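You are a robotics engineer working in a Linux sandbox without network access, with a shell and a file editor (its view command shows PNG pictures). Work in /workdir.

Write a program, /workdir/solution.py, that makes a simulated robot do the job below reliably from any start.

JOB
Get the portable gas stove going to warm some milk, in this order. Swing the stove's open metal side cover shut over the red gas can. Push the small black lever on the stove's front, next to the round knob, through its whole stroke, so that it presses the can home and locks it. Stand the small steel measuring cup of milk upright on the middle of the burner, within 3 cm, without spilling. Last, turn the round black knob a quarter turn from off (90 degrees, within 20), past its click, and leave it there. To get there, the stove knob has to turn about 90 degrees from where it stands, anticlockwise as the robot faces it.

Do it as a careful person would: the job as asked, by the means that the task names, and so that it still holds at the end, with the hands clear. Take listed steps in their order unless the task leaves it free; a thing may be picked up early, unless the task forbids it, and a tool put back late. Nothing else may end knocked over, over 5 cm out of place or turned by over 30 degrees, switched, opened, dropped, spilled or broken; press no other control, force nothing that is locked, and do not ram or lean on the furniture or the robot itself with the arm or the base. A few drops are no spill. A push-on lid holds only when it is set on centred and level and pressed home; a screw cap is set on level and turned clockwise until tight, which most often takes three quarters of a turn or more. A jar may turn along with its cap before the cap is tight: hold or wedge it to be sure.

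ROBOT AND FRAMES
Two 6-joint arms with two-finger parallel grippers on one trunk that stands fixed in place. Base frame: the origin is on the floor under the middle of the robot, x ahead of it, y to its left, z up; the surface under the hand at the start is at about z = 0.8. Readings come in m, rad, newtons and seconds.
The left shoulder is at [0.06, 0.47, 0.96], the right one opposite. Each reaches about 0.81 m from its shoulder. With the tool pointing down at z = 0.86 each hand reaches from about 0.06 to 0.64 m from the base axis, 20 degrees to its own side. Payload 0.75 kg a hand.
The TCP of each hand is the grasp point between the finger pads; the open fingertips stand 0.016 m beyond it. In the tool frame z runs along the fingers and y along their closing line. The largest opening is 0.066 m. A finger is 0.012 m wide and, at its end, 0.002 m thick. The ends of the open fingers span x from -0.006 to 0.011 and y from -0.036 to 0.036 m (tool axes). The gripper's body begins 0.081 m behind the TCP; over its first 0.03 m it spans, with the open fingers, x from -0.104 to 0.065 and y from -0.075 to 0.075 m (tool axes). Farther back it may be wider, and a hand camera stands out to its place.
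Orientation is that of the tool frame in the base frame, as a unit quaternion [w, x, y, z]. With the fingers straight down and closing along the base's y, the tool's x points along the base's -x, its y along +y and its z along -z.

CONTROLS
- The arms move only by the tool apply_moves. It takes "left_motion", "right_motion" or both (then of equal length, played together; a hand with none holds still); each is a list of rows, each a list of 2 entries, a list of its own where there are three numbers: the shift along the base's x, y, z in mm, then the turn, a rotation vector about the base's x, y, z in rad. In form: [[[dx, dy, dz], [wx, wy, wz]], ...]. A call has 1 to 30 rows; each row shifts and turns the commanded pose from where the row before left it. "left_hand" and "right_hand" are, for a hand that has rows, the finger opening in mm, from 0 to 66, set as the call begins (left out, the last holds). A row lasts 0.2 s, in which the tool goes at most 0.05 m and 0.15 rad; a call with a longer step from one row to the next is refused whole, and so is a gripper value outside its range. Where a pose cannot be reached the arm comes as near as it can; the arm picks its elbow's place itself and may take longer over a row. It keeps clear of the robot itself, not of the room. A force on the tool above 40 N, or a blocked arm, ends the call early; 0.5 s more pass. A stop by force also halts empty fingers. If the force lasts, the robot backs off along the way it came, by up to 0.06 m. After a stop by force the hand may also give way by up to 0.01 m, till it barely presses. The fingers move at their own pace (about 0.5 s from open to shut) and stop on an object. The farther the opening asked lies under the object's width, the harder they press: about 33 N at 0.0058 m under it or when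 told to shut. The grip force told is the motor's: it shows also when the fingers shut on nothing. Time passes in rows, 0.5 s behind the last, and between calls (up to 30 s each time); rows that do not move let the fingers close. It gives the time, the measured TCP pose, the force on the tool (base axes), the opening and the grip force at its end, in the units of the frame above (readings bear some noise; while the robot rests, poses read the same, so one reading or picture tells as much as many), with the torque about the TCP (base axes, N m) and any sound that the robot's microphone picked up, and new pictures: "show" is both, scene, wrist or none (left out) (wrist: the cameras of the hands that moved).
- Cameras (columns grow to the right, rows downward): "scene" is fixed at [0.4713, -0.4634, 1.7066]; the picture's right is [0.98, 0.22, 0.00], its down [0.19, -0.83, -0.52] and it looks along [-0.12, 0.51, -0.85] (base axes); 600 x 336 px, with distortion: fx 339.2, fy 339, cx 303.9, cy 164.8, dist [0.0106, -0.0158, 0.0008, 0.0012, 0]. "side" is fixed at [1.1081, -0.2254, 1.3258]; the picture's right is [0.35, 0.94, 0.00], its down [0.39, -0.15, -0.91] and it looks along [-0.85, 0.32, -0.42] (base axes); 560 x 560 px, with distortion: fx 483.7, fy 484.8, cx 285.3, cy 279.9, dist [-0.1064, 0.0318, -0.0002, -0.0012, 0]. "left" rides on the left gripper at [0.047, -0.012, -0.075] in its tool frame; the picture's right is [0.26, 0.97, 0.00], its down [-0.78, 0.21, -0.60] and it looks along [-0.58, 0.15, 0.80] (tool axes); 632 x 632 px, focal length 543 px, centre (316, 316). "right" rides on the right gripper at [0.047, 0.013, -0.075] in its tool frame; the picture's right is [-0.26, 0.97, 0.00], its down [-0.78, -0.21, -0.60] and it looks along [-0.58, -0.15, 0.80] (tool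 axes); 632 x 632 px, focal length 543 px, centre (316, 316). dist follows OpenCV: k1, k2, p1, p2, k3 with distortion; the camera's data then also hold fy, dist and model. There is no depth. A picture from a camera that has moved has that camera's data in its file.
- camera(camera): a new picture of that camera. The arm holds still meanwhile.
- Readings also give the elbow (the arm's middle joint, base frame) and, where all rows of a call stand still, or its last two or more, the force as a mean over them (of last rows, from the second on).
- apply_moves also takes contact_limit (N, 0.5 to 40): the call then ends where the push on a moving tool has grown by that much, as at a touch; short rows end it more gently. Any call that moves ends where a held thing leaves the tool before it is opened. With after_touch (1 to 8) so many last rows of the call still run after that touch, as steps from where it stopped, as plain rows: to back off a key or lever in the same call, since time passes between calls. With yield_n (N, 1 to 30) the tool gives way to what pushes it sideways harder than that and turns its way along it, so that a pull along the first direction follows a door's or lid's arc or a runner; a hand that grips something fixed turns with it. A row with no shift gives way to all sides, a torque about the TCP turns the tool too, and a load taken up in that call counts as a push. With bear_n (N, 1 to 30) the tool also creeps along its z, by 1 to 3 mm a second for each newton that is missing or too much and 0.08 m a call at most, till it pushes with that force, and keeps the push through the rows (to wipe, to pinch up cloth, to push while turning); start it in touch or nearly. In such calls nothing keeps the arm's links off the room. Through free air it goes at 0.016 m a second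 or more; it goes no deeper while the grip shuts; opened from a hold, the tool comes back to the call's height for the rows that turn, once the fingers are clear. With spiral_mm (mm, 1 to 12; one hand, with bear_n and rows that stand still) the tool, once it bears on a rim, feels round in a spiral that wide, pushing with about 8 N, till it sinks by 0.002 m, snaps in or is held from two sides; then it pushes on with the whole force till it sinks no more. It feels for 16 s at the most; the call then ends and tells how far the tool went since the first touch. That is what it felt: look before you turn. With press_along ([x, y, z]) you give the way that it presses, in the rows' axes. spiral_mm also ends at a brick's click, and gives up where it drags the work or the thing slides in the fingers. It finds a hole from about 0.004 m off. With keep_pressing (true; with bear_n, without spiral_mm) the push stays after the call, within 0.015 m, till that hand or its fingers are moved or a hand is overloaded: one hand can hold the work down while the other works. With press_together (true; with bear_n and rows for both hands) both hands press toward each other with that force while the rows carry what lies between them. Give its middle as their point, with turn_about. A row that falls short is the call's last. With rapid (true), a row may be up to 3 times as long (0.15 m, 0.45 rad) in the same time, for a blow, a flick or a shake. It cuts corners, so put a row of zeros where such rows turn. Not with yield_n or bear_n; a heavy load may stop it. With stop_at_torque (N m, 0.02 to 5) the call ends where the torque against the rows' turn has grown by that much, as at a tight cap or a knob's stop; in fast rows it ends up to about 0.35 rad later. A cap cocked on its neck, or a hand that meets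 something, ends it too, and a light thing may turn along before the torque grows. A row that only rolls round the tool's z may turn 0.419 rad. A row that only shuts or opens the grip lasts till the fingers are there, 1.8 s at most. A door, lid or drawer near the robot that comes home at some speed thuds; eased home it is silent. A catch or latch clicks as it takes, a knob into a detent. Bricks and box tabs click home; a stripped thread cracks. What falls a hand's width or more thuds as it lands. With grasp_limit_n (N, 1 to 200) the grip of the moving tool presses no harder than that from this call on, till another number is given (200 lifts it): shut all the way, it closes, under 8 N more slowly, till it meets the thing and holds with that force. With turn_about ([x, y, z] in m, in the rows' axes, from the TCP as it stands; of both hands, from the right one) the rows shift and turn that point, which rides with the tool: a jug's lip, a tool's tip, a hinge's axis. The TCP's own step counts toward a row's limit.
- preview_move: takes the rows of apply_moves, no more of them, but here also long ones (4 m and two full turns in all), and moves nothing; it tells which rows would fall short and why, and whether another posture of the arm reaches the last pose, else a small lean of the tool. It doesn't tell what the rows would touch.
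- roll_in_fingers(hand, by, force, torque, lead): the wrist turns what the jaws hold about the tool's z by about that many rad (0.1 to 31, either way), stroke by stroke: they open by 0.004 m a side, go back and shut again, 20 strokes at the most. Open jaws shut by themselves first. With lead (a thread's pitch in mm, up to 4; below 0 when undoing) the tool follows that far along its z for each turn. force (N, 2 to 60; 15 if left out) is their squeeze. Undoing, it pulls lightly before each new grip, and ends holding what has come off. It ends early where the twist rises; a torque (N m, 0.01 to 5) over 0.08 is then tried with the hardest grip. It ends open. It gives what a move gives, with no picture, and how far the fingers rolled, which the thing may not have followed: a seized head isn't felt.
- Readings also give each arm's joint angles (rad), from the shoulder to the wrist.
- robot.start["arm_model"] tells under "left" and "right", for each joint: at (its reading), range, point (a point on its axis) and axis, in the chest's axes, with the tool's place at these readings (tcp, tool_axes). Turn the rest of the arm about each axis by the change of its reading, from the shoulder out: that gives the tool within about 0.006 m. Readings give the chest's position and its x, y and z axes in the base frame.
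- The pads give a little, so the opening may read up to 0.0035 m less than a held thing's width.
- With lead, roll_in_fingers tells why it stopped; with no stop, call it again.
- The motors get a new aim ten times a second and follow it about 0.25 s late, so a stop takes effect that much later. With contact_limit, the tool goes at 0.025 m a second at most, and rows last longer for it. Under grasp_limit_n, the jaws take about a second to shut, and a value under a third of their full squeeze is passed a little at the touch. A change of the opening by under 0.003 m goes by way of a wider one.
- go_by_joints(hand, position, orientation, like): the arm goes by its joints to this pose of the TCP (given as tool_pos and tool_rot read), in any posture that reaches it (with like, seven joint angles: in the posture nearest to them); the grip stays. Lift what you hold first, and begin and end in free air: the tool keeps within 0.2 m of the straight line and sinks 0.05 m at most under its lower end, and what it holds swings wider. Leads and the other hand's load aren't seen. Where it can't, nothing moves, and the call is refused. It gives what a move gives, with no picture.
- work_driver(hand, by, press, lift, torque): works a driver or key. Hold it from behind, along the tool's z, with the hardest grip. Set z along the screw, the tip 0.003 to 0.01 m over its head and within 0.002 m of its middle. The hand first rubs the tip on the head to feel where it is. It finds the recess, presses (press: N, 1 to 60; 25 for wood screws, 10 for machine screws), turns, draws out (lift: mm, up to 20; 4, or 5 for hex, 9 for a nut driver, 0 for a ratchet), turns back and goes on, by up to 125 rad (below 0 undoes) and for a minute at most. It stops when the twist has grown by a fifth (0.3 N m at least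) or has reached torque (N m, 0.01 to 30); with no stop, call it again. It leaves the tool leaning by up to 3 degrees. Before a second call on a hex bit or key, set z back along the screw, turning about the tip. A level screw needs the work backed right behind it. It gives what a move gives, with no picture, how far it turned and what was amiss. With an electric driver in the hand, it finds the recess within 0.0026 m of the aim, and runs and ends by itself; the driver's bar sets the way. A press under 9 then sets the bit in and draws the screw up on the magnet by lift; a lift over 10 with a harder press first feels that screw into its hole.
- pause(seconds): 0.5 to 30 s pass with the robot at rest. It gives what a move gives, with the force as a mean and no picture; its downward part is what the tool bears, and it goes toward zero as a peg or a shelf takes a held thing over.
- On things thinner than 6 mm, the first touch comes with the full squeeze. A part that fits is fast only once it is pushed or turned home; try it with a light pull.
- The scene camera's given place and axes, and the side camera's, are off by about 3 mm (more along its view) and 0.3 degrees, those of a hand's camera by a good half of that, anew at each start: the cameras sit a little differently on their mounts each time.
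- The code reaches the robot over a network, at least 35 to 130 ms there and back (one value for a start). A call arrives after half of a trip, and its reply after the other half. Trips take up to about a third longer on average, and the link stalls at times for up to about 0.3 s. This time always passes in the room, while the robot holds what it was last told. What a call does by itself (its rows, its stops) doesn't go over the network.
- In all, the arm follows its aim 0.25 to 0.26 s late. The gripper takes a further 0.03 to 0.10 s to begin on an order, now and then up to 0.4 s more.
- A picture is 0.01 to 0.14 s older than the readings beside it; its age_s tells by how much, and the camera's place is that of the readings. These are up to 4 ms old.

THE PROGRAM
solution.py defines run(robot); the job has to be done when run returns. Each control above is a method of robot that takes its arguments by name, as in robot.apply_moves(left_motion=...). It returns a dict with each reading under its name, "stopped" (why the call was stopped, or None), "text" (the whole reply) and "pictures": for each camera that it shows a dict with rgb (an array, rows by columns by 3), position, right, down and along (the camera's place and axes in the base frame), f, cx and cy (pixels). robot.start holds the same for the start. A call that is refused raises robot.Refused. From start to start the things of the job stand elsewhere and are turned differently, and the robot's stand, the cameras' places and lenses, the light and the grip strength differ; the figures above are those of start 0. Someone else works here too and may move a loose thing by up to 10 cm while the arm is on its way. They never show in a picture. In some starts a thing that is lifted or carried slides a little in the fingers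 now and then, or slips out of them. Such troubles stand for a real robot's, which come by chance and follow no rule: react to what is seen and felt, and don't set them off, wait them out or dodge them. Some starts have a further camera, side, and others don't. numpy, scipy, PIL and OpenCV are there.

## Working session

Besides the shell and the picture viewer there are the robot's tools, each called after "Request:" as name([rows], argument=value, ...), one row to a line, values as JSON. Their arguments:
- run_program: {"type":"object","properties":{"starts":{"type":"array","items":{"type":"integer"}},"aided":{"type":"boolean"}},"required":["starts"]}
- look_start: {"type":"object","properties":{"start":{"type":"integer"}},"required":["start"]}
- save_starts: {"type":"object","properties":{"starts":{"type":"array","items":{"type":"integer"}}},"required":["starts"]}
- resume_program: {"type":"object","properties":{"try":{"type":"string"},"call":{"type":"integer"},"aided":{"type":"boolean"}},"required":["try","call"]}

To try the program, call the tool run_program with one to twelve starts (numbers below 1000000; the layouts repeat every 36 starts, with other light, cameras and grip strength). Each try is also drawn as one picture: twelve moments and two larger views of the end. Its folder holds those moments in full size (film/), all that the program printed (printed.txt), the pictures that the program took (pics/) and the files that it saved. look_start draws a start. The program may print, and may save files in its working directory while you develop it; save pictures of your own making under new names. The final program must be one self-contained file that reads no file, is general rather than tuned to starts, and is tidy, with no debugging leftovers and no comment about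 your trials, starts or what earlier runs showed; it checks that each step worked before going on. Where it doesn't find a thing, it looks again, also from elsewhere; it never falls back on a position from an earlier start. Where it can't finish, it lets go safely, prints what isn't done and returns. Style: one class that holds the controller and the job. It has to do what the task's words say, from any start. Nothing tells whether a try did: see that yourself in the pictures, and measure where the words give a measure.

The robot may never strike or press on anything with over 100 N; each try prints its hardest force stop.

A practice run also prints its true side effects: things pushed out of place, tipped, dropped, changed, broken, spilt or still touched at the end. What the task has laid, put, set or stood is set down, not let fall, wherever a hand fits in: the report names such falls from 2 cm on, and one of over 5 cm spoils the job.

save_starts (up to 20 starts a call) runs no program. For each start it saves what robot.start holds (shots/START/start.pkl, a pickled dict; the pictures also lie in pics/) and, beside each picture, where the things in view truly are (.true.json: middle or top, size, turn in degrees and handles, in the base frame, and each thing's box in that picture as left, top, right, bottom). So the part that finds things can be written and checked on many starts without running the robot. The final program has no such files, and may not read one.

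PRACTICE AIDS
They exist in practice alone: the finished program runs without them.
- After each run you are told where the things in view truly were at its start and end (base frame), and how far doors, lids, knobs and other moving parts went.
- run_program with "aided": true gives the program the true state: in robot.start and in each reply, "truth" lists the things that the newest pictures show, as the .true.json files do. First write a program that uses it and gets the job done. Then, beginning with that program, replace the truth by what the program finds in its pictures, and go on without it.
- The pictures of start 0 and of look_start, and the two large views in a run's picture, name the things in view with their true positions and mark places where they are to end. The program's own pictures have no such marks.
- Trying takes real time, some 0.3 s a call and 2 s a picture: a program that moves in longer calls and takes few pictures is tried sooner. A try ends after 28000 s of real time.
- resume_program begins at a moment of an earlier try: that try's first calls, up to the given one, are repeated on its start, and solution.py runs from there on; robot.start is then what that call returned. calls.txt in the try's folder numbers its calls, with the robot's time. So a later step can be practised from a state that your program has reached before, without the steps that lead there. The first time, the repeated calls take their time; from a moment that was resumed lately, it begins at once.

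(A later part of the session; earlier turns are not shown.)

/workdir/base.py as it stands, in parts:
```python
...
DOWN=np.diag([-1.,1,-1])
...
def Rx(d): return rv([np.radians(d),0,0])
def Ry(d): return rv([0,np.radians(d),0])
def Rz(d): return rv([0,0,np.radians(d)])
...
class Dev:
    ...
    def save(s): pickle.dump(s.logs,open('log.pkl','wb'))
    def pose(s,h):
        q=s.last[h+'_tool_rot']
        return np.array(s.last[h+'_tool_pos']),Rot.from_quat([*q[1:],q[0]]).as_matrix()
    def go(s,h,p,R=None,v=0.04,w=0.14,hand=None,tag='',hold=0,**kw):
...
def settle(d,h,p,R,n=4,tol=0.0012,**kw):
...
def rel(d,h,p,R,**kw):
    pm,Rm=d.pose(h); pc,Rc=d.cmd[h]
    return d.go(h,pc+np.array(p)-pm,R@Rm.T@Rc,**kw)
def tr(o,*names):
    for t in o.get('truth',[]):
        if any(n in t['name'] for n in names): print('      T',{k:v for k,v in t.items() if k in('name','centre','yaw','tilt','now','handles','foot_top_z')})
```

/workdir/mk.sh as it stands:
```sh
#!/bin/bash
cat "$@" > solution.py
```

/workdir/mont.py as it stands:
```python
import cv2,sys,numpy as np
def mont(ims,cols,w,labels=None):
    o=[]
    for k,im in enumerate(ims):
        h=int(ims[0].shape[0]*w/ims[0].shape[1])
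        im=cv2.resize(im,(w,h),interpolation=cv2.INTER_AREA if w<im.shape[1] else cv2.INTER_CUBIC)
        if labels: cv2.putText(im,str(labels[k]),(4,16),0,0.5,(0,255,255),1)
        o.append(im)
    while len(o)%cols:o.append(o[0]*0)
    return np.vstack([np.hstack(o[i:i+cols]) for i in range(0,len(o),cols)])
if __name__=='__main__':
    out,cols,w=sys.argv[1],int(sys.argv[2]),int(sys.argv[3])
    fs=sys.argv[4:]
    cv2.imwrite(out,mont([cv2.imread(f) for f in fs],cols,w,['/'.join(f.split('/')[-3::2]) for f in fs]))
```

View /workdir/v/a.png

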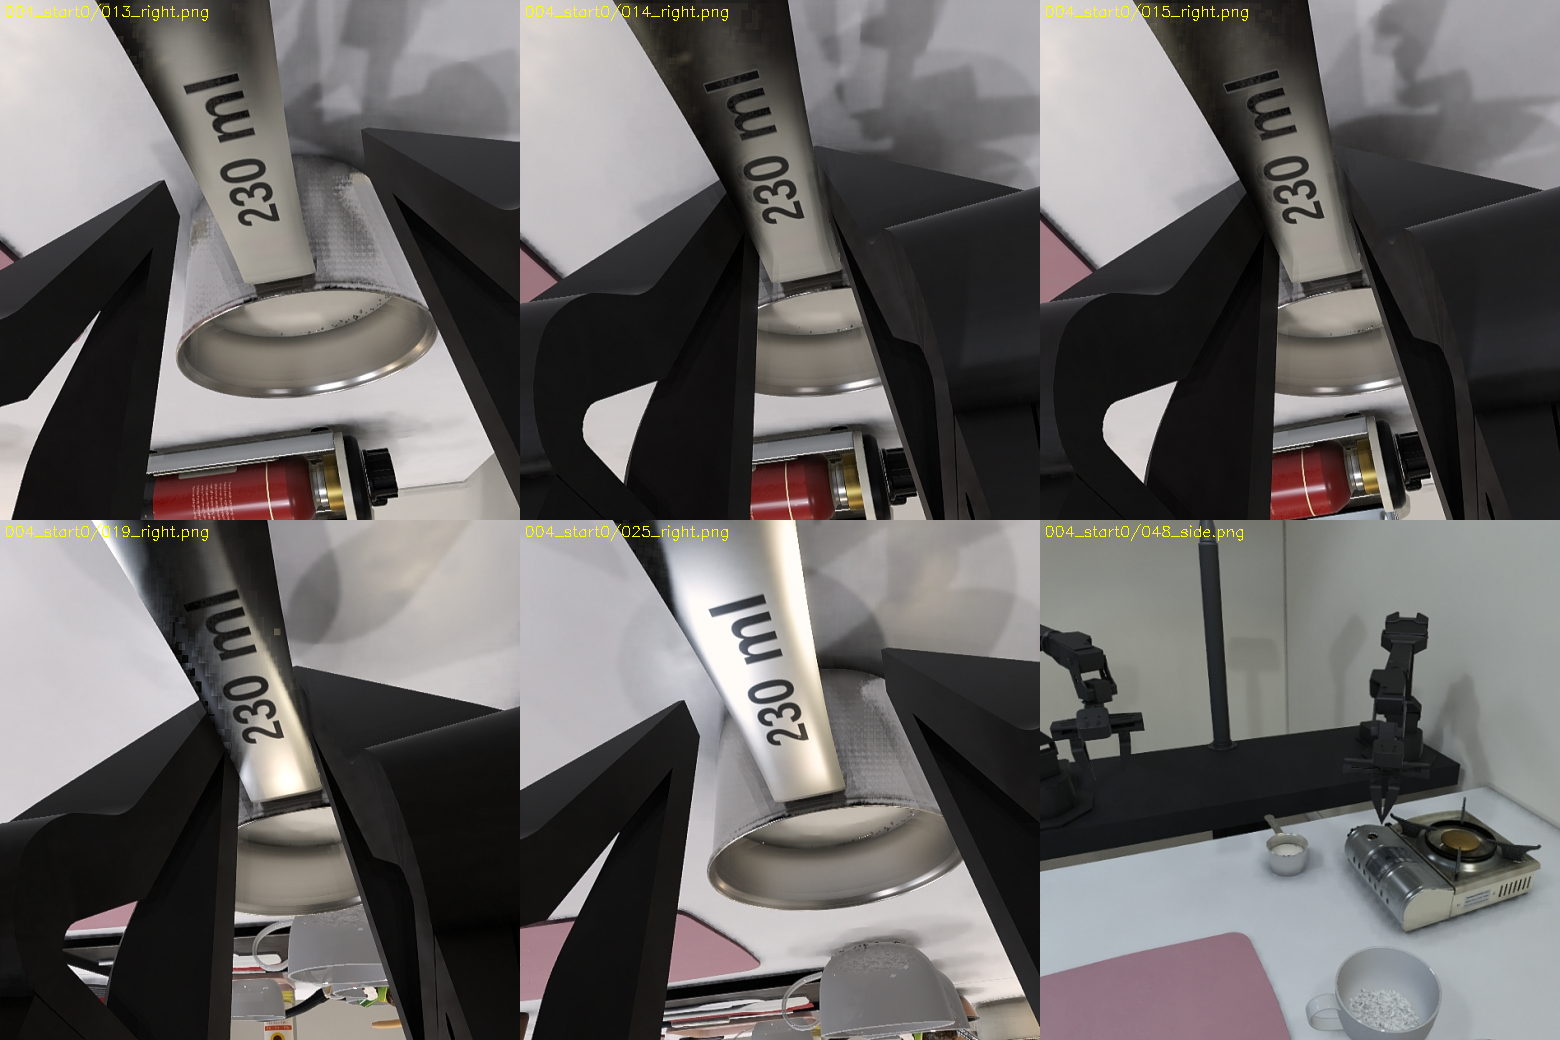

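```bash
cd /workdir; cat > e3.py <<'E'
def run(robot):
    import sys; sys.stdout=open('out.txt','w')
    d=Dev(robot)
    try:
        h='left'; R=Ry(-30)@DOWN
        d.go(h,[0.45,0.2,1.0],R,hand=66)
        d.go(h,[0.37,0.2,0.93],Ry(-10)@DOWN,show='wrist')
        d.go(h,[0.40,0.216,0.89],R,tag='pre',show='wrist',hand=35); settle(d,h,[0.40,0.216,0.89],R,n=1)
        p=np.array([0.427,0.2165,0.861])
        rel(d,h,p,R,v=0.01); settle(d,h,p,R,n=2)
        d.go(h,*d.cmd[h],show='wrist')
        o=d.go(h,*d.cmd[h],hand=0,hold=4,show='wrist',tag='shut'); tr(o,'lever')
        for i in range(7):
            o=d.go(h,d.cmd[h][0]-[0,0,0.006],show='wrist',tag='push',v=0.003); tr(o,'lever')
        o=d.go(h,d.cmd[h][0]+[0,0,0.01])
        o=d.go(h,*d.cmd[h],hand=35,hold=4,show='wrist',tag='open'); tr(o,'lever')
        o=d.go(h,[0.37,0.2,0.91],R,show='wrist'); tr(o,'lever','stove')
        R=DOWN
        d.go(h,[0.35,0.1,0.95],R,hand=45)
        d.go(h,[0.35,0.001,0.9],R); settle(d,h,[0.35,0.001,0.9],R,n=1)
        rel(d,h,[0.35,0.001,0.85],R,v=0.01); settle(d,h,[0.35,0.001,0.85],R,n=2)
        d.go(h,*d.cmd[h],show='wrist')
        o=d.go(h,*d.cmd[h],hand=0,hold=4,show='wrist',tag='shut'); tr(o,'measuring')
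        o=d.go(h,[0.35,0.06,1.0],v=0.015,show='wrist',tag='lift'); tr(o,'measuring')
        R=Rz(-45)@DOWN
        p=np.array([0.559,0.291,0.97])+0.064*np.array([-.707,.707,0])
        o=d.go(h,p+[0,0,0.02],R,v=0.015,show='both',tag='carry'); tr(o,'measuring')
        settle(d,h,p,R,n=2)
        o=d.go(h,*d.cmd[h],show='both'); tr(o,'measuring')
    finally:
        d.save(); sys.stdout.flush()
E
./mk.sh base.py e3.py; tail -3 runs/004_start0/calls.txt
```

```text
40 49.7 s camera
41 50.9 s apply_moves
42 51.0 s camera
```

Request:
resume_program(try="004_start0", call=41, aided=true)

```text
start 0: the program ran to its end; ended at 95 s after 32 calls; force stops 0; side effects: measuring cup is still touched; measuring cup does not stay where it was left; picture: runs/005_start0/film.png
truly, at the start (base frame, m): gas can cover middle [0.557, 0.215, 0.929], turned to 108.0 degrees (shut 0.0, open 108.0); gas can lever middle [0.434, 0.217, 0.854], slid to 0.0001 (shut 0.0, open 0.024); measuring cup middle [0.453, -0.219, 0.826], turned -90.0 degrees; stove burner top [0.559, 0.291, 0.894], turned -90.0 degrees; stove knob middle [0.426, 0.149, 0.84], turned to 0.0 degrees (shut 0.0, open 170.0); portable gas stove middle [0.55, 0.25, 0.852], turned -90.0 degrees; butane can middle [0.561, 0.147, 0.844], turned -90.0 degrees; can pusher middle [0.632, 0.159, 0.835], slid to 0.0 (shut 0.0, open 0.006); utensil drawer middle [0.463, -0.134, 0.702], slid to 0.0 (shut 0.0, open 0.33)
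truly, at the end (base frame, m): gas can cover middle [0.556, 0.142, 0.867], turned to -0.0 degrees (shut 0.0, open 108.0); gas can lever middle [0.434, 0.22, 0.83], slid to 0.024 (shut 0.0, open 0.024); measuring cup middle [0.526, 0.323, 0.948], turned 132.0 degrees; stove knob middle [0.425, 0.153, 0.84], turned to 0.0 degrees (shut 0.0, open 170.0); portable gas stove middle [0.55, 0.252, 0.852], turned -91.0 degrees; butane can middle [0.555, 0.149, 0.844], turned -91.0 degrees; kitchen timer dial middle [0.575, -0.575, 0.848], turned to 0.0 degrees (shut 0.0, open 355.0); kitchen timer middle [0.575, -0.575, 0.817], turned -80.0 degrees; chopping board middle [0.68, -0.299, 0.802], turned -90.0 degrees
truly, parts that move: gas can cover turns from 0 (shut) to 108 (open) degrees: 108 at the start, -0 to 108 on the way, -0 at the end; gas can lever slides from 0 (shut) to 24 (open) mm: 0.1 at the start, -0 to 24 on the way, 24 at the end; stove knob turns from 0 (shut) to 170 (open) degrees: 0 at the start, 0 to 0 on the way, 0 at the end; can pusher slides from 0 (shut) to 6 (open) mm: 0 at the start, 0 to 6 on the way, 6 at the end; utensil drawer slides from 0 (shut) to 330 (open) mm: 0 at the start, 0 to 0 on the way, 0 at the end; kitchen timer dial turns from 0 (shut) to 355 (open) degrees: 0 at the start, 0 to 0 on the way, 0 at the end
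```

```bash
cd /workdir; D=$(ls -d runs/* | tail -1); echo $D; cat $D/out.txt | sed 's/ M \[[^]]*\]//' | cut -c1-190; ls $D/pics/*.png | xargs -n1 basename | tr '\n' ' '
```

```text
runs/005_start0
 left t 52.3 pos [0.4559 0.1939 0.9894] err [  5.9  -6.1 -10.6] [ 0.5 -0.  -0.2] F [14.7, -11.8, 0.1] w 0.0661 0.0 None
 left t 53.4 pos [0.3767 0.1958 0.9305] err [ 6.7 -4.2  0.5] [ 0.4 -1.1  0.3] F [8.5, -7.0, 0.9] w 0.0661 0.0 None
pre left t 54.6 pos [0.4027 0.2131 0.8905] err [ 2.7 -2.9  0.5] [ 0.7 -0.3  0.4] F [6.8, -6.8, 2.2] w 0.035 0.0 None
   settle [-0.7 -0.7 -6.8] [ 0.5 -0.  -0.6] [9.4, -12.1, -3.1] None
 left t 57.0 pos [0.4229 0.2199 0.8698] err [-2.1 -0.2  2.5] [ 0.5 -0.7 -0.1] F [-12.0, 9.7, 3.3] w 0.035 0.4 None
   settle [ 1.9 -0.5 -0.3] [-0.3 -0.1  0.1] [-10.7, 11.1, 1.9] None
   settle [ 1.9 -1.  -0.2] [-0.3 -0.2  0.1] [-1.4, 2.4, 1.7] None
 left t 59.7 pos [0.4289 0.2155 0.8608] err [ 1.7 -1.7  2. ] [ 0.  -0.9 -0. ] F [-0.7, 2.5, 1.6] w 0.035 0.0 None
shut left t 61.5 pos [0.428  0.2134 0.8608] err [ 0.8 -3.8  2. ] [-0.1 -1.1 -0.3] F [-5.2, 3.8, 0.3] w 0.0143 33.0 None
      T {'name': 'gas can lever', 'centre': [0.434, 0.22, 0.854], 'handles': [[0.428, 0.22, 0.854]], 'now': -0.0}
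push left t 62.6 pos [0.4284 0.2134 0.8601] err [ 1.2 -3.8  7.3] [ 0.  -1.1 -0.1] F [-4.8, 0.2, 11.5] w 0.0143 32.9 None
      T {'name': 'gas can lever', 'centre': [0.434, 0.22, 0.853], 'handles': [[0.428, 0.22, 0.853]], 'now': 0.0006}
push left t 63.8 pos [0.4283 0.2134 0.8562] err [ 1.1 -3.8  9.4] [ 0.1 -1.2 -0.1] F [-8.3, 0.1, 13.0] w 0.0143 33.1 None
      T {'name': 'gas can lever', 'centre': [0.434, 0.22, 0.849], 'handles': [[0.428, 0.22, 0.85]], 'now': 0.0044}
push left t 65.2 pos [0.428  0.213  0.8464] err [ 0.8 -4.2  5.6] [ 0.1 -1.1  0. ] F [-4.3, -2.0, 7.2] w 0.0143 33.3 None
      T {'name': 'gas can lever', 'centre': [0.434, 0.22, 0.839], 'handles': [[0.428, 0.22, 0.84]], 'now': 0.0142}
push left t 66.3 pos [0.4278 0.2132 0.8389] err [ 0.6 -4.   4.1] [ 0.  -1.1 -0.1] F [1.4, -4.0, 4.8] w 0.0143 33.1 None
      T {'name': 'gas can lever', 'centre': [0.434, 0.22, 0.832], 'handles': [[0.428, 0.22, 0.832]], 'now': 0.0218}
push left t 67.5 pos [0.4277 0.2131 0.8364] err [ 0.5 -4.1  7.6] [-0.1 -1.2 -0.1] F [-4.9, -1.8, 11.3] w 0.0143 33.5 None
     ['heard: click']
      T {'name': 'gas can lever', 'centre': [0.434, 0.22, 0.83], 'handles': [[0.428, 0.22, 0.83]], 'now': 0.0238}
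push left t 68.7 pos [0.4278 0.213  0.8359] err [ 0.6 -4.2 13.1] [-0.1 -1.6 -0. ] F [-11.7, 2.2, 22.3] w 0.0143 32.9 None
      T {'name': 'gas can lever', 'centre': [0.434, 0.22, 0.83], 'handles': [[0.428, 0.22, 0.83]], 'now': 0.024}
push left t 69.9 pos [0.4286 0.2128 0.8355] err [ 1.4 -4.4 18.7] [-0.4 -2.1  0.1] F [-18.7, 5.9, 28.8] w 0.0143 33.5 None
      T {'name': 'gas can lever', 'centre': [0.434, 0.22, 0.83], 'handles': [[0.428, 0.22, 0.83]], 'now': 0.024}
 left t 70.7 pos [0.4284 0.2131 0.8357] err [ 1.2 -4.1  8.9] [-0.3 -1.6 -0.2] F [-10.4, 4.7, 10.1] w 0.0143 32.8 None
open left t 73.2 pos [0.4281 0.213  0.8357] err [ 0.9 -4.2  8.9] [-0.4 -1.5  0. ] F [0.8, -1.1, 0.5] w 0.0352 0.1 None
      T {'name': 'gas can lever', 'centre': [0.434, 0.22, 0.83], 'handles': [[0.428, 0.22, 0.83]], 'now': 0.024}
 left t 74.4 pos [0.3741 0.1968 0.9031] err [ 4.1 -3.2 -6.9] [ 0.9 -0.5 -0.1] F [9.8, -10.8, -5.2] w 0.0352 0.0 None
      T {'name': 'gas can lever', 'centre': [0.434, 0.22, 0.83], 'handles': [[0.428, 0.22, 0.83]], 'now': 0.024}
      T {'name': 'stove burner', 'yaw': -91.0}
      T {'name': 'stove knob', 'centre': [0.425, 0.153, 0.84], 'handles': [[0.421, 0.153, 0.84]], 'now': 0.0}
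      T {'name': 'portable gas stove', 'centre': [0.55, 0.252, 0.852], 'yaw': -91.0, 'tilt': 0, 'foot_top_z': [0.8, 0.905]}
 left t 75.8 pos [0.3525 0.1003 0.9512] err [2.5 0.3 1.2] [ 0.5 -1.7  0.1] F [-10.8, 15.1, -3.7] w 0.0452 0.1 None
 left t 77.0 pos [0.3531 0.0019 0.9003] err [3.1 0.9 0.3] [ 0.8 -1.3 -0.1] F [-14.4, 23.7, -4.8] w 0.0452 0.1 None
   settle [-0.7 -3.1 -0.2] [-0.2  0.3  0. ] [1.9, -3.8, 3.5] None
 left t 79.5 pos [0.3494 0.0003 0.8551] err [ 1.8 -2.9  5.2] [ 0.  -1.  -0.1] F [2.7, -4.8, 6.4] w 0.0452 0.1 None
   settle [ 0.1  1.2 -2.3] [ 0.1 -0.2 -0.1] [-2.9, 5.7, 3.4] None
   settle [-0.5  1.8 -3. ] [0.6 0.  0.1] [-15.2, 24.9, -0.9] None
 left t 82.2 pos [0.3496 0.0026 0.8471] err [ 1.5 -0.1  0. ] [ 0.6 -1.3 -0.1] F [-14.7, 22.7, -1.1] w 0.0452 0.1 None
shut left t 84.1 pos [0.3494 0.0018 0.8472] err [ 1.3 -0.9  0.1] [ 0.5 -0.9 -0. ] F [-5.8, 9.5, 2.5] w 0.0137 32.5 None
      T {'name': 'measuring cup', 'centre': [0.371, 0.005, 0.826], 'yaw': 178.0, 'tilt': 0, 'foot_top_z': [0.8, 0.852], 'handles': [[0.323, 0.007, 0.85]]}
lift left t 86.8 pos [0.3521 0.056  0.9749] err [  2.1  -4.  -25.1] [2.6 0.6 0.1] F [-2.3, 1.9, -11.4] w 0.0137 32.7 None
      T {'name': 'measuring cup', 'centre': [0.372, 0.059, 0.954], 'yaw': 178.0, 'tilt': 2, 'foot_top_z': [0.924, 0.983], 'handles': [[0.324, 0.06, 0.979]]}
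carry left t 91.9 pos [0.5137 0.3339 0.9881] err [-0.1 -2.3 -1.9] [-0.9  0.2  0.2] F [-19.5, 5.7, -7.2] w 0.0137 33.1 None
      T {'name': 'measuring cup', 'centre': [0.527, 0.319, 0.969], 'yaw': 133.0, 'tilt': 4, 'foot_top_z': [0.938, 0.999], 'handles': [[0.494, 0.356, 0.991]]}
   settle [ 2.7 -0.6  6. ] [-0.5 -0.5 -0.2] [4.0, -1.1, 5.9] None
   settle [-0.1  0.9 -2.2] [ 0.1 -0.  -0.3] [2.1, -0.1, 3.5] None
 left t 94.7 pos [0.5136 0.3371 0.9676] err [ 2.5 -2.1  1.7] [-1.4 -0.3 -0.3] F [1.1, 0.4, 1.8] w 0.0137 33.0 None
      T {'name': 'measuring cup', 'centre': [0.526, 0.323, 0.948], 'yaw': 132.0, 'tilt': 3, 'foot_top_z': [0.919, 0.977], 'handles': [[0.494, 0.36, 0.971]]}
052_left.png 053_left.png 059_left.png 060_left.png 062_left.png 063_left.png 064_left.png 065_left.png 066_left.png 068_left.png 069_left.png 071_left.png 073_left.png 081_left.png 082_left.png 083_left.png 085_left.png 085_scene.png 088_left.png 088_scene.png 
```

```bash
cd /workdir; tail -1 runs/005_start0/calls.txt; cat >> base.py <<'E'
def cupt(o):
    for t in o['truth']:
        if t['name']=='measuring cup':
            a=np.radians(t['yaw']); return np.array(t['handles'][0])-0.0925*np.array([np.cos(a),np.sin(a),0]),t
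E
cat > e4.py <<'E'
def run(robot):
    import sys; sys.stdout=open('out.txt','w')
    d=Dev(robot)
    try:
        h='left'; R=d.pose(h)[1]; p=d.pose(h)[0]
        d.rep=lambda *a:None
        o=d.go(h,p,R,show='wrist')
        b=np.array([0.5597,0.293,0])
        for off in (0,0.005,0.009,0.013,0.018,0.025):
            c,t=cupt(o); p=d.pose(h)[0]; p[:2]+=(b+[-off,0,0]-c)[:2]; p[2]=0.965
            rel(d,h,p,R,v=0.005); settle(d,h,p,R,n=1)
            p[2]=0.941
            rel(d,h,p,R,v=0.005); settle(d,h,p,R,n=1)
            o=d.go(h,*d.cmd[h],show='wrist'); c,t=cupt(o); print(off,'held',(c-b).round(4),t['tilt'],t['foot_top_z'])
            o=d.go(h,*d.cmd[h],hand=40,hold=6,show='wrist'); c,t=cupt(o); print(off,'free',(c-b).round(4),t['tilt'],t['foot_top_z'])
            d.go(h,*d.cmd[h],hand=0,hold=4)
            o=d.go(h,d.cmd[h][0]+[0,0,0.05],show='wrist',v=0.01)
    finally:
        d.save(); sys.stdout.flush()
E
./mk.sh base.py e4.py
```

```text
73 94.7 s apply_moves
```

Request:
resume_program(try="005_start0", call=73, aided=true)

```text
start 0: the program ran to its end; ended at 164 s after 49 calls; force stops 0; side effects: none; picture: runs/006_start0/film.png
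truly, at the start (base frame, m): gas can cover middle [0.557, 0.215, 0.929], turned to 108.0 degrees (shut 0.0, open 108.0); gas can lever middle [0.434, 0.217, 0.854], slid to 0.0001 (shut 0.0, open 0.024); measuring cup middle [0.453, -0.219, 0.826], turned -90.0 degrees; stove burner top [0.559, 0.291, 0.894], turned -90.0 degrees; stove knob middle [0.426, 0.149, 0.84], turned to 0.0 degrees (shut 0.0, open 170.0); portable gas stove middle [0.55, 0.25, 0.852], turned -90.0 degrees; butane can middle [0.561, 0.147, 0.844], turned -90.0 degrees; can pusher middle [0.632, 0.159, 0.835], slid to 0.0 (shut 0.0, open 0.006); utensil drawer middle [0.463, -0.134, 0.702], slid to 0.0 (shut 0.0, open 0.33)
truly, at the end (base frame, m): gas can cover middle [0.556, 0.142, 0.867], turned to -0.0 degrees (shut 0.0, open 108.0); gas can lever middle [0.434, 0.22, 0.83], slid to 0.0238 (shut 0.0, open 0.024); measuring cup middle [0.504, 0.322, 0.904], turned 129.0 degrees; stove burner top [0.559, 0.293, 0.894], turned -91.0 degrees; stove knob middle [0.425, 0.153, 0.84], turned to 0.0 degrees (shut 0.0, open 170.0); portable gas stove middle [0.55, 0.252, 0.852], turned -91.0 degrees; butane can middle [0.555, 0.149, 0.844], turned -91.0 degrees; kitchen timer dial middle [0.575, -0.575, 0.848], turned to 0.0 degrees (shut 0.0, open 355.0); kitchen timer middle [0.575, -0.575, 0.817], turned -80.0 degrees; chopping board middle [0.68, -0.299, 0.802], turned -90.0 degrees
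truly, parts that move: gas can cover turns from 0 (shut) to 108 (open) degrees: 108 at the start, -0 to 108 on the way, -0 at the end; gas can lever slides from 0 (shut) to 24 (open) mm: 0.1 at the start, -0 to 24 on the way, 23.8 at the end; stove knob turns from 0 (shut) to 170 (open) degrees: 0 at the start, 0 to 0 on the way, 0 at the end; can pusher slides from 0 (shut) to 6 (open) mm: 0 at the start, 0 to 0 on the way, 0 at the end; utensil drawer slides from 0 (shut) to 330 (open) mm: 0 at the start, 0 to 0 on the way, 0 at the end; kitchen timer dial turns from 0 (shut) to 355 (open) degrees: 0 at the start, 0 to 0 on the way, 0 at the end
```

```bash
cd /workdir; D=$(ls -d runs/* | tail -1); echo $D; cat $D/out.txt | grep -v settle| cut -c1-190; ls $D/pics/*.png | xargs -n1 basename | tr '\n' ' '
```

```text
runs/006_start0
0 held [0.0004 0.0023 0.938 ] 3 [0.886, 0.944]
0 free [-0.0016  0.0003  0.935 ] 0 [0.885, 0.937]
0.005 held [-0.0058 -0.0007  0.946 ] 1 [0.895, 0.95]
0.005 free [ 0.0028 -0.0063  0.935 ] 0 [0.885, 0.937]
0.009 held [-0.0096  0.0013  0.934 ] 1 [0.883, 0.939]
0.009 free [-0.0096  0.0003  0.935 ] 0 [0.885, 0.937]
0.013 held [-0.0136 -0.0007  0.937 ] 1 [0.885, 0.94]
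0.013 free [-0.0136 -0.0007  0.935 ] 0 [0.885, 0.937]
0.018 held [-0.0174  0.0015  0.934 ] 4 [0.881, 0.945]
0.018 free [-0.0133  0.0026  0.934 ] 4 [0.88, 0.943]
0.025 held [-0.0276 -0.0027  0.934 ] 6 [0.88, 0.951]
0.025 free [-0.0315 -0.0009  0.913 ] 17 [0.854, 0.955]
091_left.png 091_scene.png 092_left.png 098_left.png 099_left.png 101_left.png 107_left.png 108_left.png 111_left.png 117_left.png 118_left.png 120_left.png 126_left.png 127_left.png 130_left.png 136_left.png 137_left.png 139_left.png 145_left.png 146_left.png 149_left.png 
```

```bash
cd /workdir; sed -n 74,84p runs/006_start0/calls.txt; head -3 runs/006_start0/calls.txt; cat > e5.py <<'E'
def run(robot):
    import sys; sys.stdout=open('out.txt','w')
    d=Dev(robot)
    try:
        h='left'; p,R=d.pose(h)
        d.go(h,p+[0,0,0.08],R,show='wrist',hand=66)
        d.go(h,[0.36,0.22,1.0],DOWN,show='wrist')
        d.go(h,[0.37,0.17,0.91],Ry(-20)@DOWN,show='wrist')
        k=np.array([0.421,0.153,0.84])
        for stroke in range(2):
            R=Rx(25)@Ry(-35)@DOWN
            d.go(h,k-0.05*R[:,2],R,show='wrist',hand=60,tag='pre'); settle(d,h,k-0.05*R[:,2],R,n=1)
            p=k-0.004*R[:,2]
            rel(d,h,p,R,v=0.01); settle(d,h,p,R,n=2)
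            d.go(h,*d.cmd[h],show='wrist')
            o=d.go(h,*d.cmd[h],hand=0,hold=4,show='both',tag='shut'); tr(o,'knob')
            for i in range(5):
                Q=Rx(-10); pc,Rc=d.cmd[h]
                o=d.go(h,pc+(Q@(p-k)-(p-k)),Q@Rc,show='wrist',tag='turn'); p=k+Q@(p-k); tr(o,'knob')
            robot.camera(camera='side')
            o=d.go(h,*d.cmd[h],hand=60,hold=4,show='both',tag='open'); tr(o,'knob','portable')
            p,R=d.pose(h)
            d.go(h,p-0.05*R[:,2],R)
        o=d.go(h,[0.37,0.17,0.91],Ry(-20)@DOWN,show='wrist',hand=66); tr(o,'knob')
        d.go(h,[0.42,0.27,1.03],DOWN,show='wrist')
    finally:
        d.save(); sys.stdout.flush()
E
./mk.sh base.py e5.py
```

```text
74 95.4 s apply_moves
75 96.2 s apply_moves
76 97.2 s apply_moves
77 98.7 s apply_moves
78 99.7 s apply_moves
79 100.5 s apply_moves
80 102.6 s apply_moves
81 104.4 s apply_moves
82 106.2 s apply_moves
83 107.2 s apply_moves
84 108.1 s apply_moves
1 3.0 s apply_moves
2 4.0 s apply_moves
3 4.9 s apply_moves
```

Request:
resume_program(try="006_start0", call=80, aided=true)

```text
start 0: the program ran to its end; ended at 142 s after 33 calls; force stops 0; side effects: none; picture: runs/007_start0/film.png
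truly, at the start (base frame, m): gas can cover middle [0.557, 0.215, 0.929], turned to 108.0 degrees (shut 0.0, open 108.0); gas can lever middle [0.434, 0.217, 0.854], slid to 0.0001 (shut 0.0, open 0.024); measuring cup middle [0.453, -0.219, 0.826], turned -90.0 degrees; stove burner top [0.559, 0.291, 0.894], turned -90.0 degrees; stove knob middle [0.426, 0.149, 0.84], turned to 0.0 degrees (shut 0.0, open 170.0); portable gas stove middle [0.55, 0.25, 0.852], turned -90.0 degrees; butane can middle [0.561, 0.147, 0.844], turned -90.0 degrees; can pusher middle [0.632, 0.159, 0.835], slid to 0.0 (shut 0.0, open 0.006); utensil drawer middle [0.463, -0.134, 0.702], slid to 0.0 (shut 0.0, open 0.33)
truly, at the end (base frame, m): gas can cover middle [0.555, 0.144, 0.867], turned to -0.0 degrees (shut 0.0, open 108.0); gas can lever middle [0.434, 0.224, 0.83], slid to 0.0238 (shut 0.0, open 0.024); measuring cup middle [0.529, 0.328, 0.911], turned 132.0 degrees; stove burner top [0.56, 0.296, 0.894], turned -91.0 degrees; stove knob middle [0.424, 0.157, 0.84], turned to 100.0 degrees (shut 0.0, open 170.0); portable gas stove middle [0.55, 0.255, 0.852], turned -91.0 degrees; butane can middle [0.554, 0.152, 0.844], turned -91.0 degrees; kitchen timer dial middle [0.575, -0.575, 0.848], turned to 0.0 degrees (shut 0.0, open 355.0); kitchen timer middle [0.575, -0.575, 0.817], turned -80.0 degrees; chopping board middle [0.68, -0.299, 0.802], turned -90.0 degrees
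truly, parts that move: gas can cover turns from 0 (shut) to 108 (open) degrees: 108 at the start, -0 to 108 on the way, -0 at the end; gas can lever slides from 0 (shut) to 24 (open) mm: 0.1 at the start, 0.1 to 24 on the way, 23.8 at the end; stove knob turns from 0 (shut) to 170 (open) degrees: 0 at the start, 0 to 100 on the way, 100 at the end; can pusher slides from 0 (shut) to 6 (open) mm: 0 at the start, 0 to 0 on the way, 0 at the end; utensil drawer slides from 0 (shut) to 330 (open) mm: 0 at the start, 0 to 0 on the way, 0 at the end; kitchen timer dial turns from 0 (shut) to 355 (open) degrees: 0 at the start, 0 to 0 on the way, 0 at the end
```

```bash
cd /workdir; D=$(ls -d runs/* | tail -1); echo $D; cat $D/out.txt | grep -v settle| sed "s/ M \[[^]]*\]//; s/'handles.*\]\],//" | cut -c1-190; ls $D/pics/*.png | xargs -n1 basename | tr '\n' ' '
```

```text
runs/007_start0
 left t 103.6 pos [0.5172 0.339  0.9981] err [  1.   -0.6 -16.4] [ 0.5  1.8 -0. ] F [-1.2, 0.4, -9.4] w 0.066 0.1 None
 left t 105.4 pos [0.3633 0.2198 0.9956] err [ 3.3 -0.2 -4.4] [ 1.9  0.5 -0.5] F [14.6, -12.6, 3.4] w 0.066 0.0 None
 left t 106.6 pos [0.3711 0.1711 0.9204] err [ 1.1  1.1 10.4] [ 0.9 -0.6  0.4] F [1.6, -2.4, 6.0] w 0.066 0.2 None
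pre left t 108.2 pos [0.3916 0.1385 0.8805] err [-0.7  2.8  3.4] [ 0.9 -0.4 -0.3] F [-6.3, 14.1, 2.4] w 0.06 0.0 None
 left t 110.7 pos [0.4199 0.1478 0.8467] err [-0.1 -1.1  7.8] [ 0.8 -0.7 -0.1] F [1.8, -5.1, 6.0] w 0.06 0.0 None
 left t 112.4 pos [0.4193 0.1521 0.8429] err [ 0.4 -0.6  7.7] [ 1.  -0.9 -0.2] F [1.6, -2.8, 5.7] w 0.06 0.0 None
shut left t 114.2 pos [0.4169 0.1509 0.8401] err [-2.  -1.8  4.9] [ 0.9 -0.6 -0.6] F [3.3, -10.3, 5.4] w 0.0389 32.7 None
      T {'name': 'stove knob', 'centre': [0.423, 0.157, 0.84],  'now': 0.6}
turn left t 115.2 pos [0.4166 0.1507 0.8401] err [-2.3 -2.5  4.7] [ 2.2 -0.9 -0.8] F [0.6, -11.9, 7.3] w 0.0389 32.8 None
      T {'name': 'stove knob', 'centre': [0.423, 0.157, 0.84],  'now': 9.3}
turn left t 116.2 pos [0.4161 0.1502 0.8401] err [-2.8 -3.6  4.6] [ 2.  -0.6 -0.7] F [-1.3, -8.8, 8.9] w 0.0389 33.4 None
      T {'name': 'stove knob', 'centre': [0.423, 0.157, 0.84],  'now': 19.6}
turn left t 117.2 pos [0.4153 0.1497 0.8403] err [-3.6 -4.7  4.8] [ 1.7 -0.7 -0.5] F [-2.5, -7.3, 9.5] w 0.0389 33.0 None
      T {'name': 'stove knob', 'centre': [0.423, 0.157, 0.84],  'now': 30.0}
turn left t 118.1 pos [0.4143 0.1494 0.8395] err [-4.6 -5.5  4.1] [ 1.2 -0.7 -0. ] F [-5.9, -6.3, 8.6] w 0.0389 33.1 None
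      T {'name': 'stove knob', 'centre': [0.423, 0.157, 0.84],  'now': 40.6}
turn left t 119.2 pos [0.4129 0.1491 0.8362] err [-6.  -6.4  1. ] [ 1.   0.1 -0. ] F [-1.6, -8.8, 1.1] w 0.038 33.6 None
      T {'name': 'stove knob', 'centre': [0.423, 0.157, 0.84],  'now': 46.2}
open left t 121.5 pos [0.4128 0.1491 0.8362] err [-6.1 -6.4  1. ] [ 1.   0.2 -0. ] F [-0.8, 0.3, -1.5] w 0.0596 0.0 None
      T {'name': 'stove knob', 'centre': [0.423, 0.157, 0.84],  'now': 47.6}
      T {'name': 'portable gas stove', 'centre': [0.549, 0.254, 0.852], 'yaw': -92.0, 'tilt': 0, 'foot_top_z': [0.8, 0.905]}
 left t 122.5 pos [0.386  0.1666 0.8682] err [ 1.3  0.  -5.5] [1.5 0.3 0.4] F [11.2, -8.7, -8.4] w 0.0596 0.0 None
pre left t 124.4 pos [0.3914 0.1393 0.8799] err [-0.9  3.6  2.8] [ 0.7 -0.2 -0.2] F [-8.0, 16.3, 0.8] w 0.0596 0.1 None
 left t 126.9 pos [0.4186 0.1481 0.8476] err [-0.  -0.4  8. ] [ 1.  -0.7 -0.2] F [2.0, -4.5, 5.6] w 0.0596 0.0 None
 left t 128.7 pos [0.4188 0.1509 0.8433] err [ 0.  -1.1  8.3] [ 0.7 -0.8 -0.2] F [0.7, -4.1, 5.8] w 0.0596 0.2 None
shut left t 130.4 pos [0.4183 0.1507 0.842 ] err [-0.5 -1.3  7. ] [ 0.8 -0.9 -0.4] F [1.2, -6.7, 6.9] w 0.0398 33.2 None
      T {'name': 'stove knob', 'centre': [0.423, 0.158, 0.84],  'now': 47.4}
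turn left t 131.4 pos [0.418  0.1507 0.8421] err [-0.8 -1.8  6.9] [ 1.9 -1.  -0.5] F [1.5, -10.1, 8.3] w 0.0398 32.9 None
      T {'name': 'stove knob', 'centre': [0.423, 0.158, 0.84],  'now': 56.5}
turn left t 132.4 pos [0.4176 0.1506 0.8423] err [-1.2 -2.5  7. ] [ 2.  -0.9 -0.5] F [0.9, -9.3, 8.4] w 0.0398 33.3 None
      T {'name': 'stove knob', 'centre': [0.423, 0.158, 0.84],  'now': 66.3}
turn left t 133.4 pos [0.4166 0.1506 0.8422] err [-2.2 -3.1  6.9] [ 1.7 -0.8 -0.4] F [-1.1, -7.4, 9.9] w 0.0398 33.3 None
     ['heard: click']
      T {'name': 'stove knob', 'centre': [0.423, 0.158, 0.84],  'now': 76.7}
turn left t 134.3 pos [0.4157 0.1508 0.8414] err [-3.1 -3.4  6.2] [ 1.2 -0.6  0.2] F [-5.8, -5.5, 9.4] w 0.0398 33.5 None
      T {'name': 'stove knob', 'centre': [0.423, 0.158, 0.84],  'now': 87.7}
turn left t 135.4 pos [0.4149 0.1502 0.8395] err [-3.9 -4.6  4.5] [0.  0.1 1.2] F [-7.0, -4.5, 4.3] w 0.0398 32.8 None
      T {'name': 'stove knob', 'centre': [0.424, 0.157, 0.84],  'now': 100.0}
open left t 138.1 pos [0.4147 0.1501 0.8395] err [-4.1 -4.7  4.5] [-0.1  0.2  1.1] F [-0.8, -0.7, -0.5] w 0.0604 0.0 None
      T {'name': 'stove knob', 'centre': [0.424, 0.157, 0.84],  'now': 100.0}
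      T {'name': 'portable gas stove', 'centre': [0.55, 0.255, 0.852], 'yaw': -91.0, 'tilt': 0, 'foot_top_z': [0.8, 0.905]}
 left t 139.1 pos [0.3881 0.1683 0.8708] err [ 1.8  0.5 -5.9] [2.  0.3 0.5] F [10.5, -9.1, -7.4] w 0.0604 0.0 None
 left t 140.8 pos [0.3696 0.1737 0.9142] err [-0.4  3.7  4.2] [ 0.9 -0.6  0.2] F [-9.7, 13.4, -2.0] w 0.0661 0.2 None
      T {'name': 'stove knob', 'centre': [0.424, 0.157, 0.84],  'now': 100.0}
 left t 142.3 pos [0.4191 0.2701 1.0322] err [-0.9  0.1  2.2] [ 1.  -0.6 -0.3] F [-14.7, 8.6, -7.3] w 0.0661 0.1 None
101_left.png 102_left.png 103_left.png 105_left.png 106_left.png 111_left.png 112_left.png 112_scene.png 113_left.png 114_left.png 115_left.png 116_left.png 117_left.png 118_side.png 119_left.png 119_scene.png 121_left.png 126_left.png 127_left.png 127_scene.png 128_left.png 129_left.png 130_left.png 131_left.png 132_left.png 133_side.png 134_left.png 134_scene.png 136_left.png 137_left.png 
```

```bash
cd /workdir; P=runs/007_start0/pics; python3 mont.py v/a.png 3 560 $P/{101,102,103,105,136}_left.png $P/133_side.png runs/006_start0/pics/092_left.png runs/005_start0/pics/{053,069}_left.png
```

```text
(no output)
```

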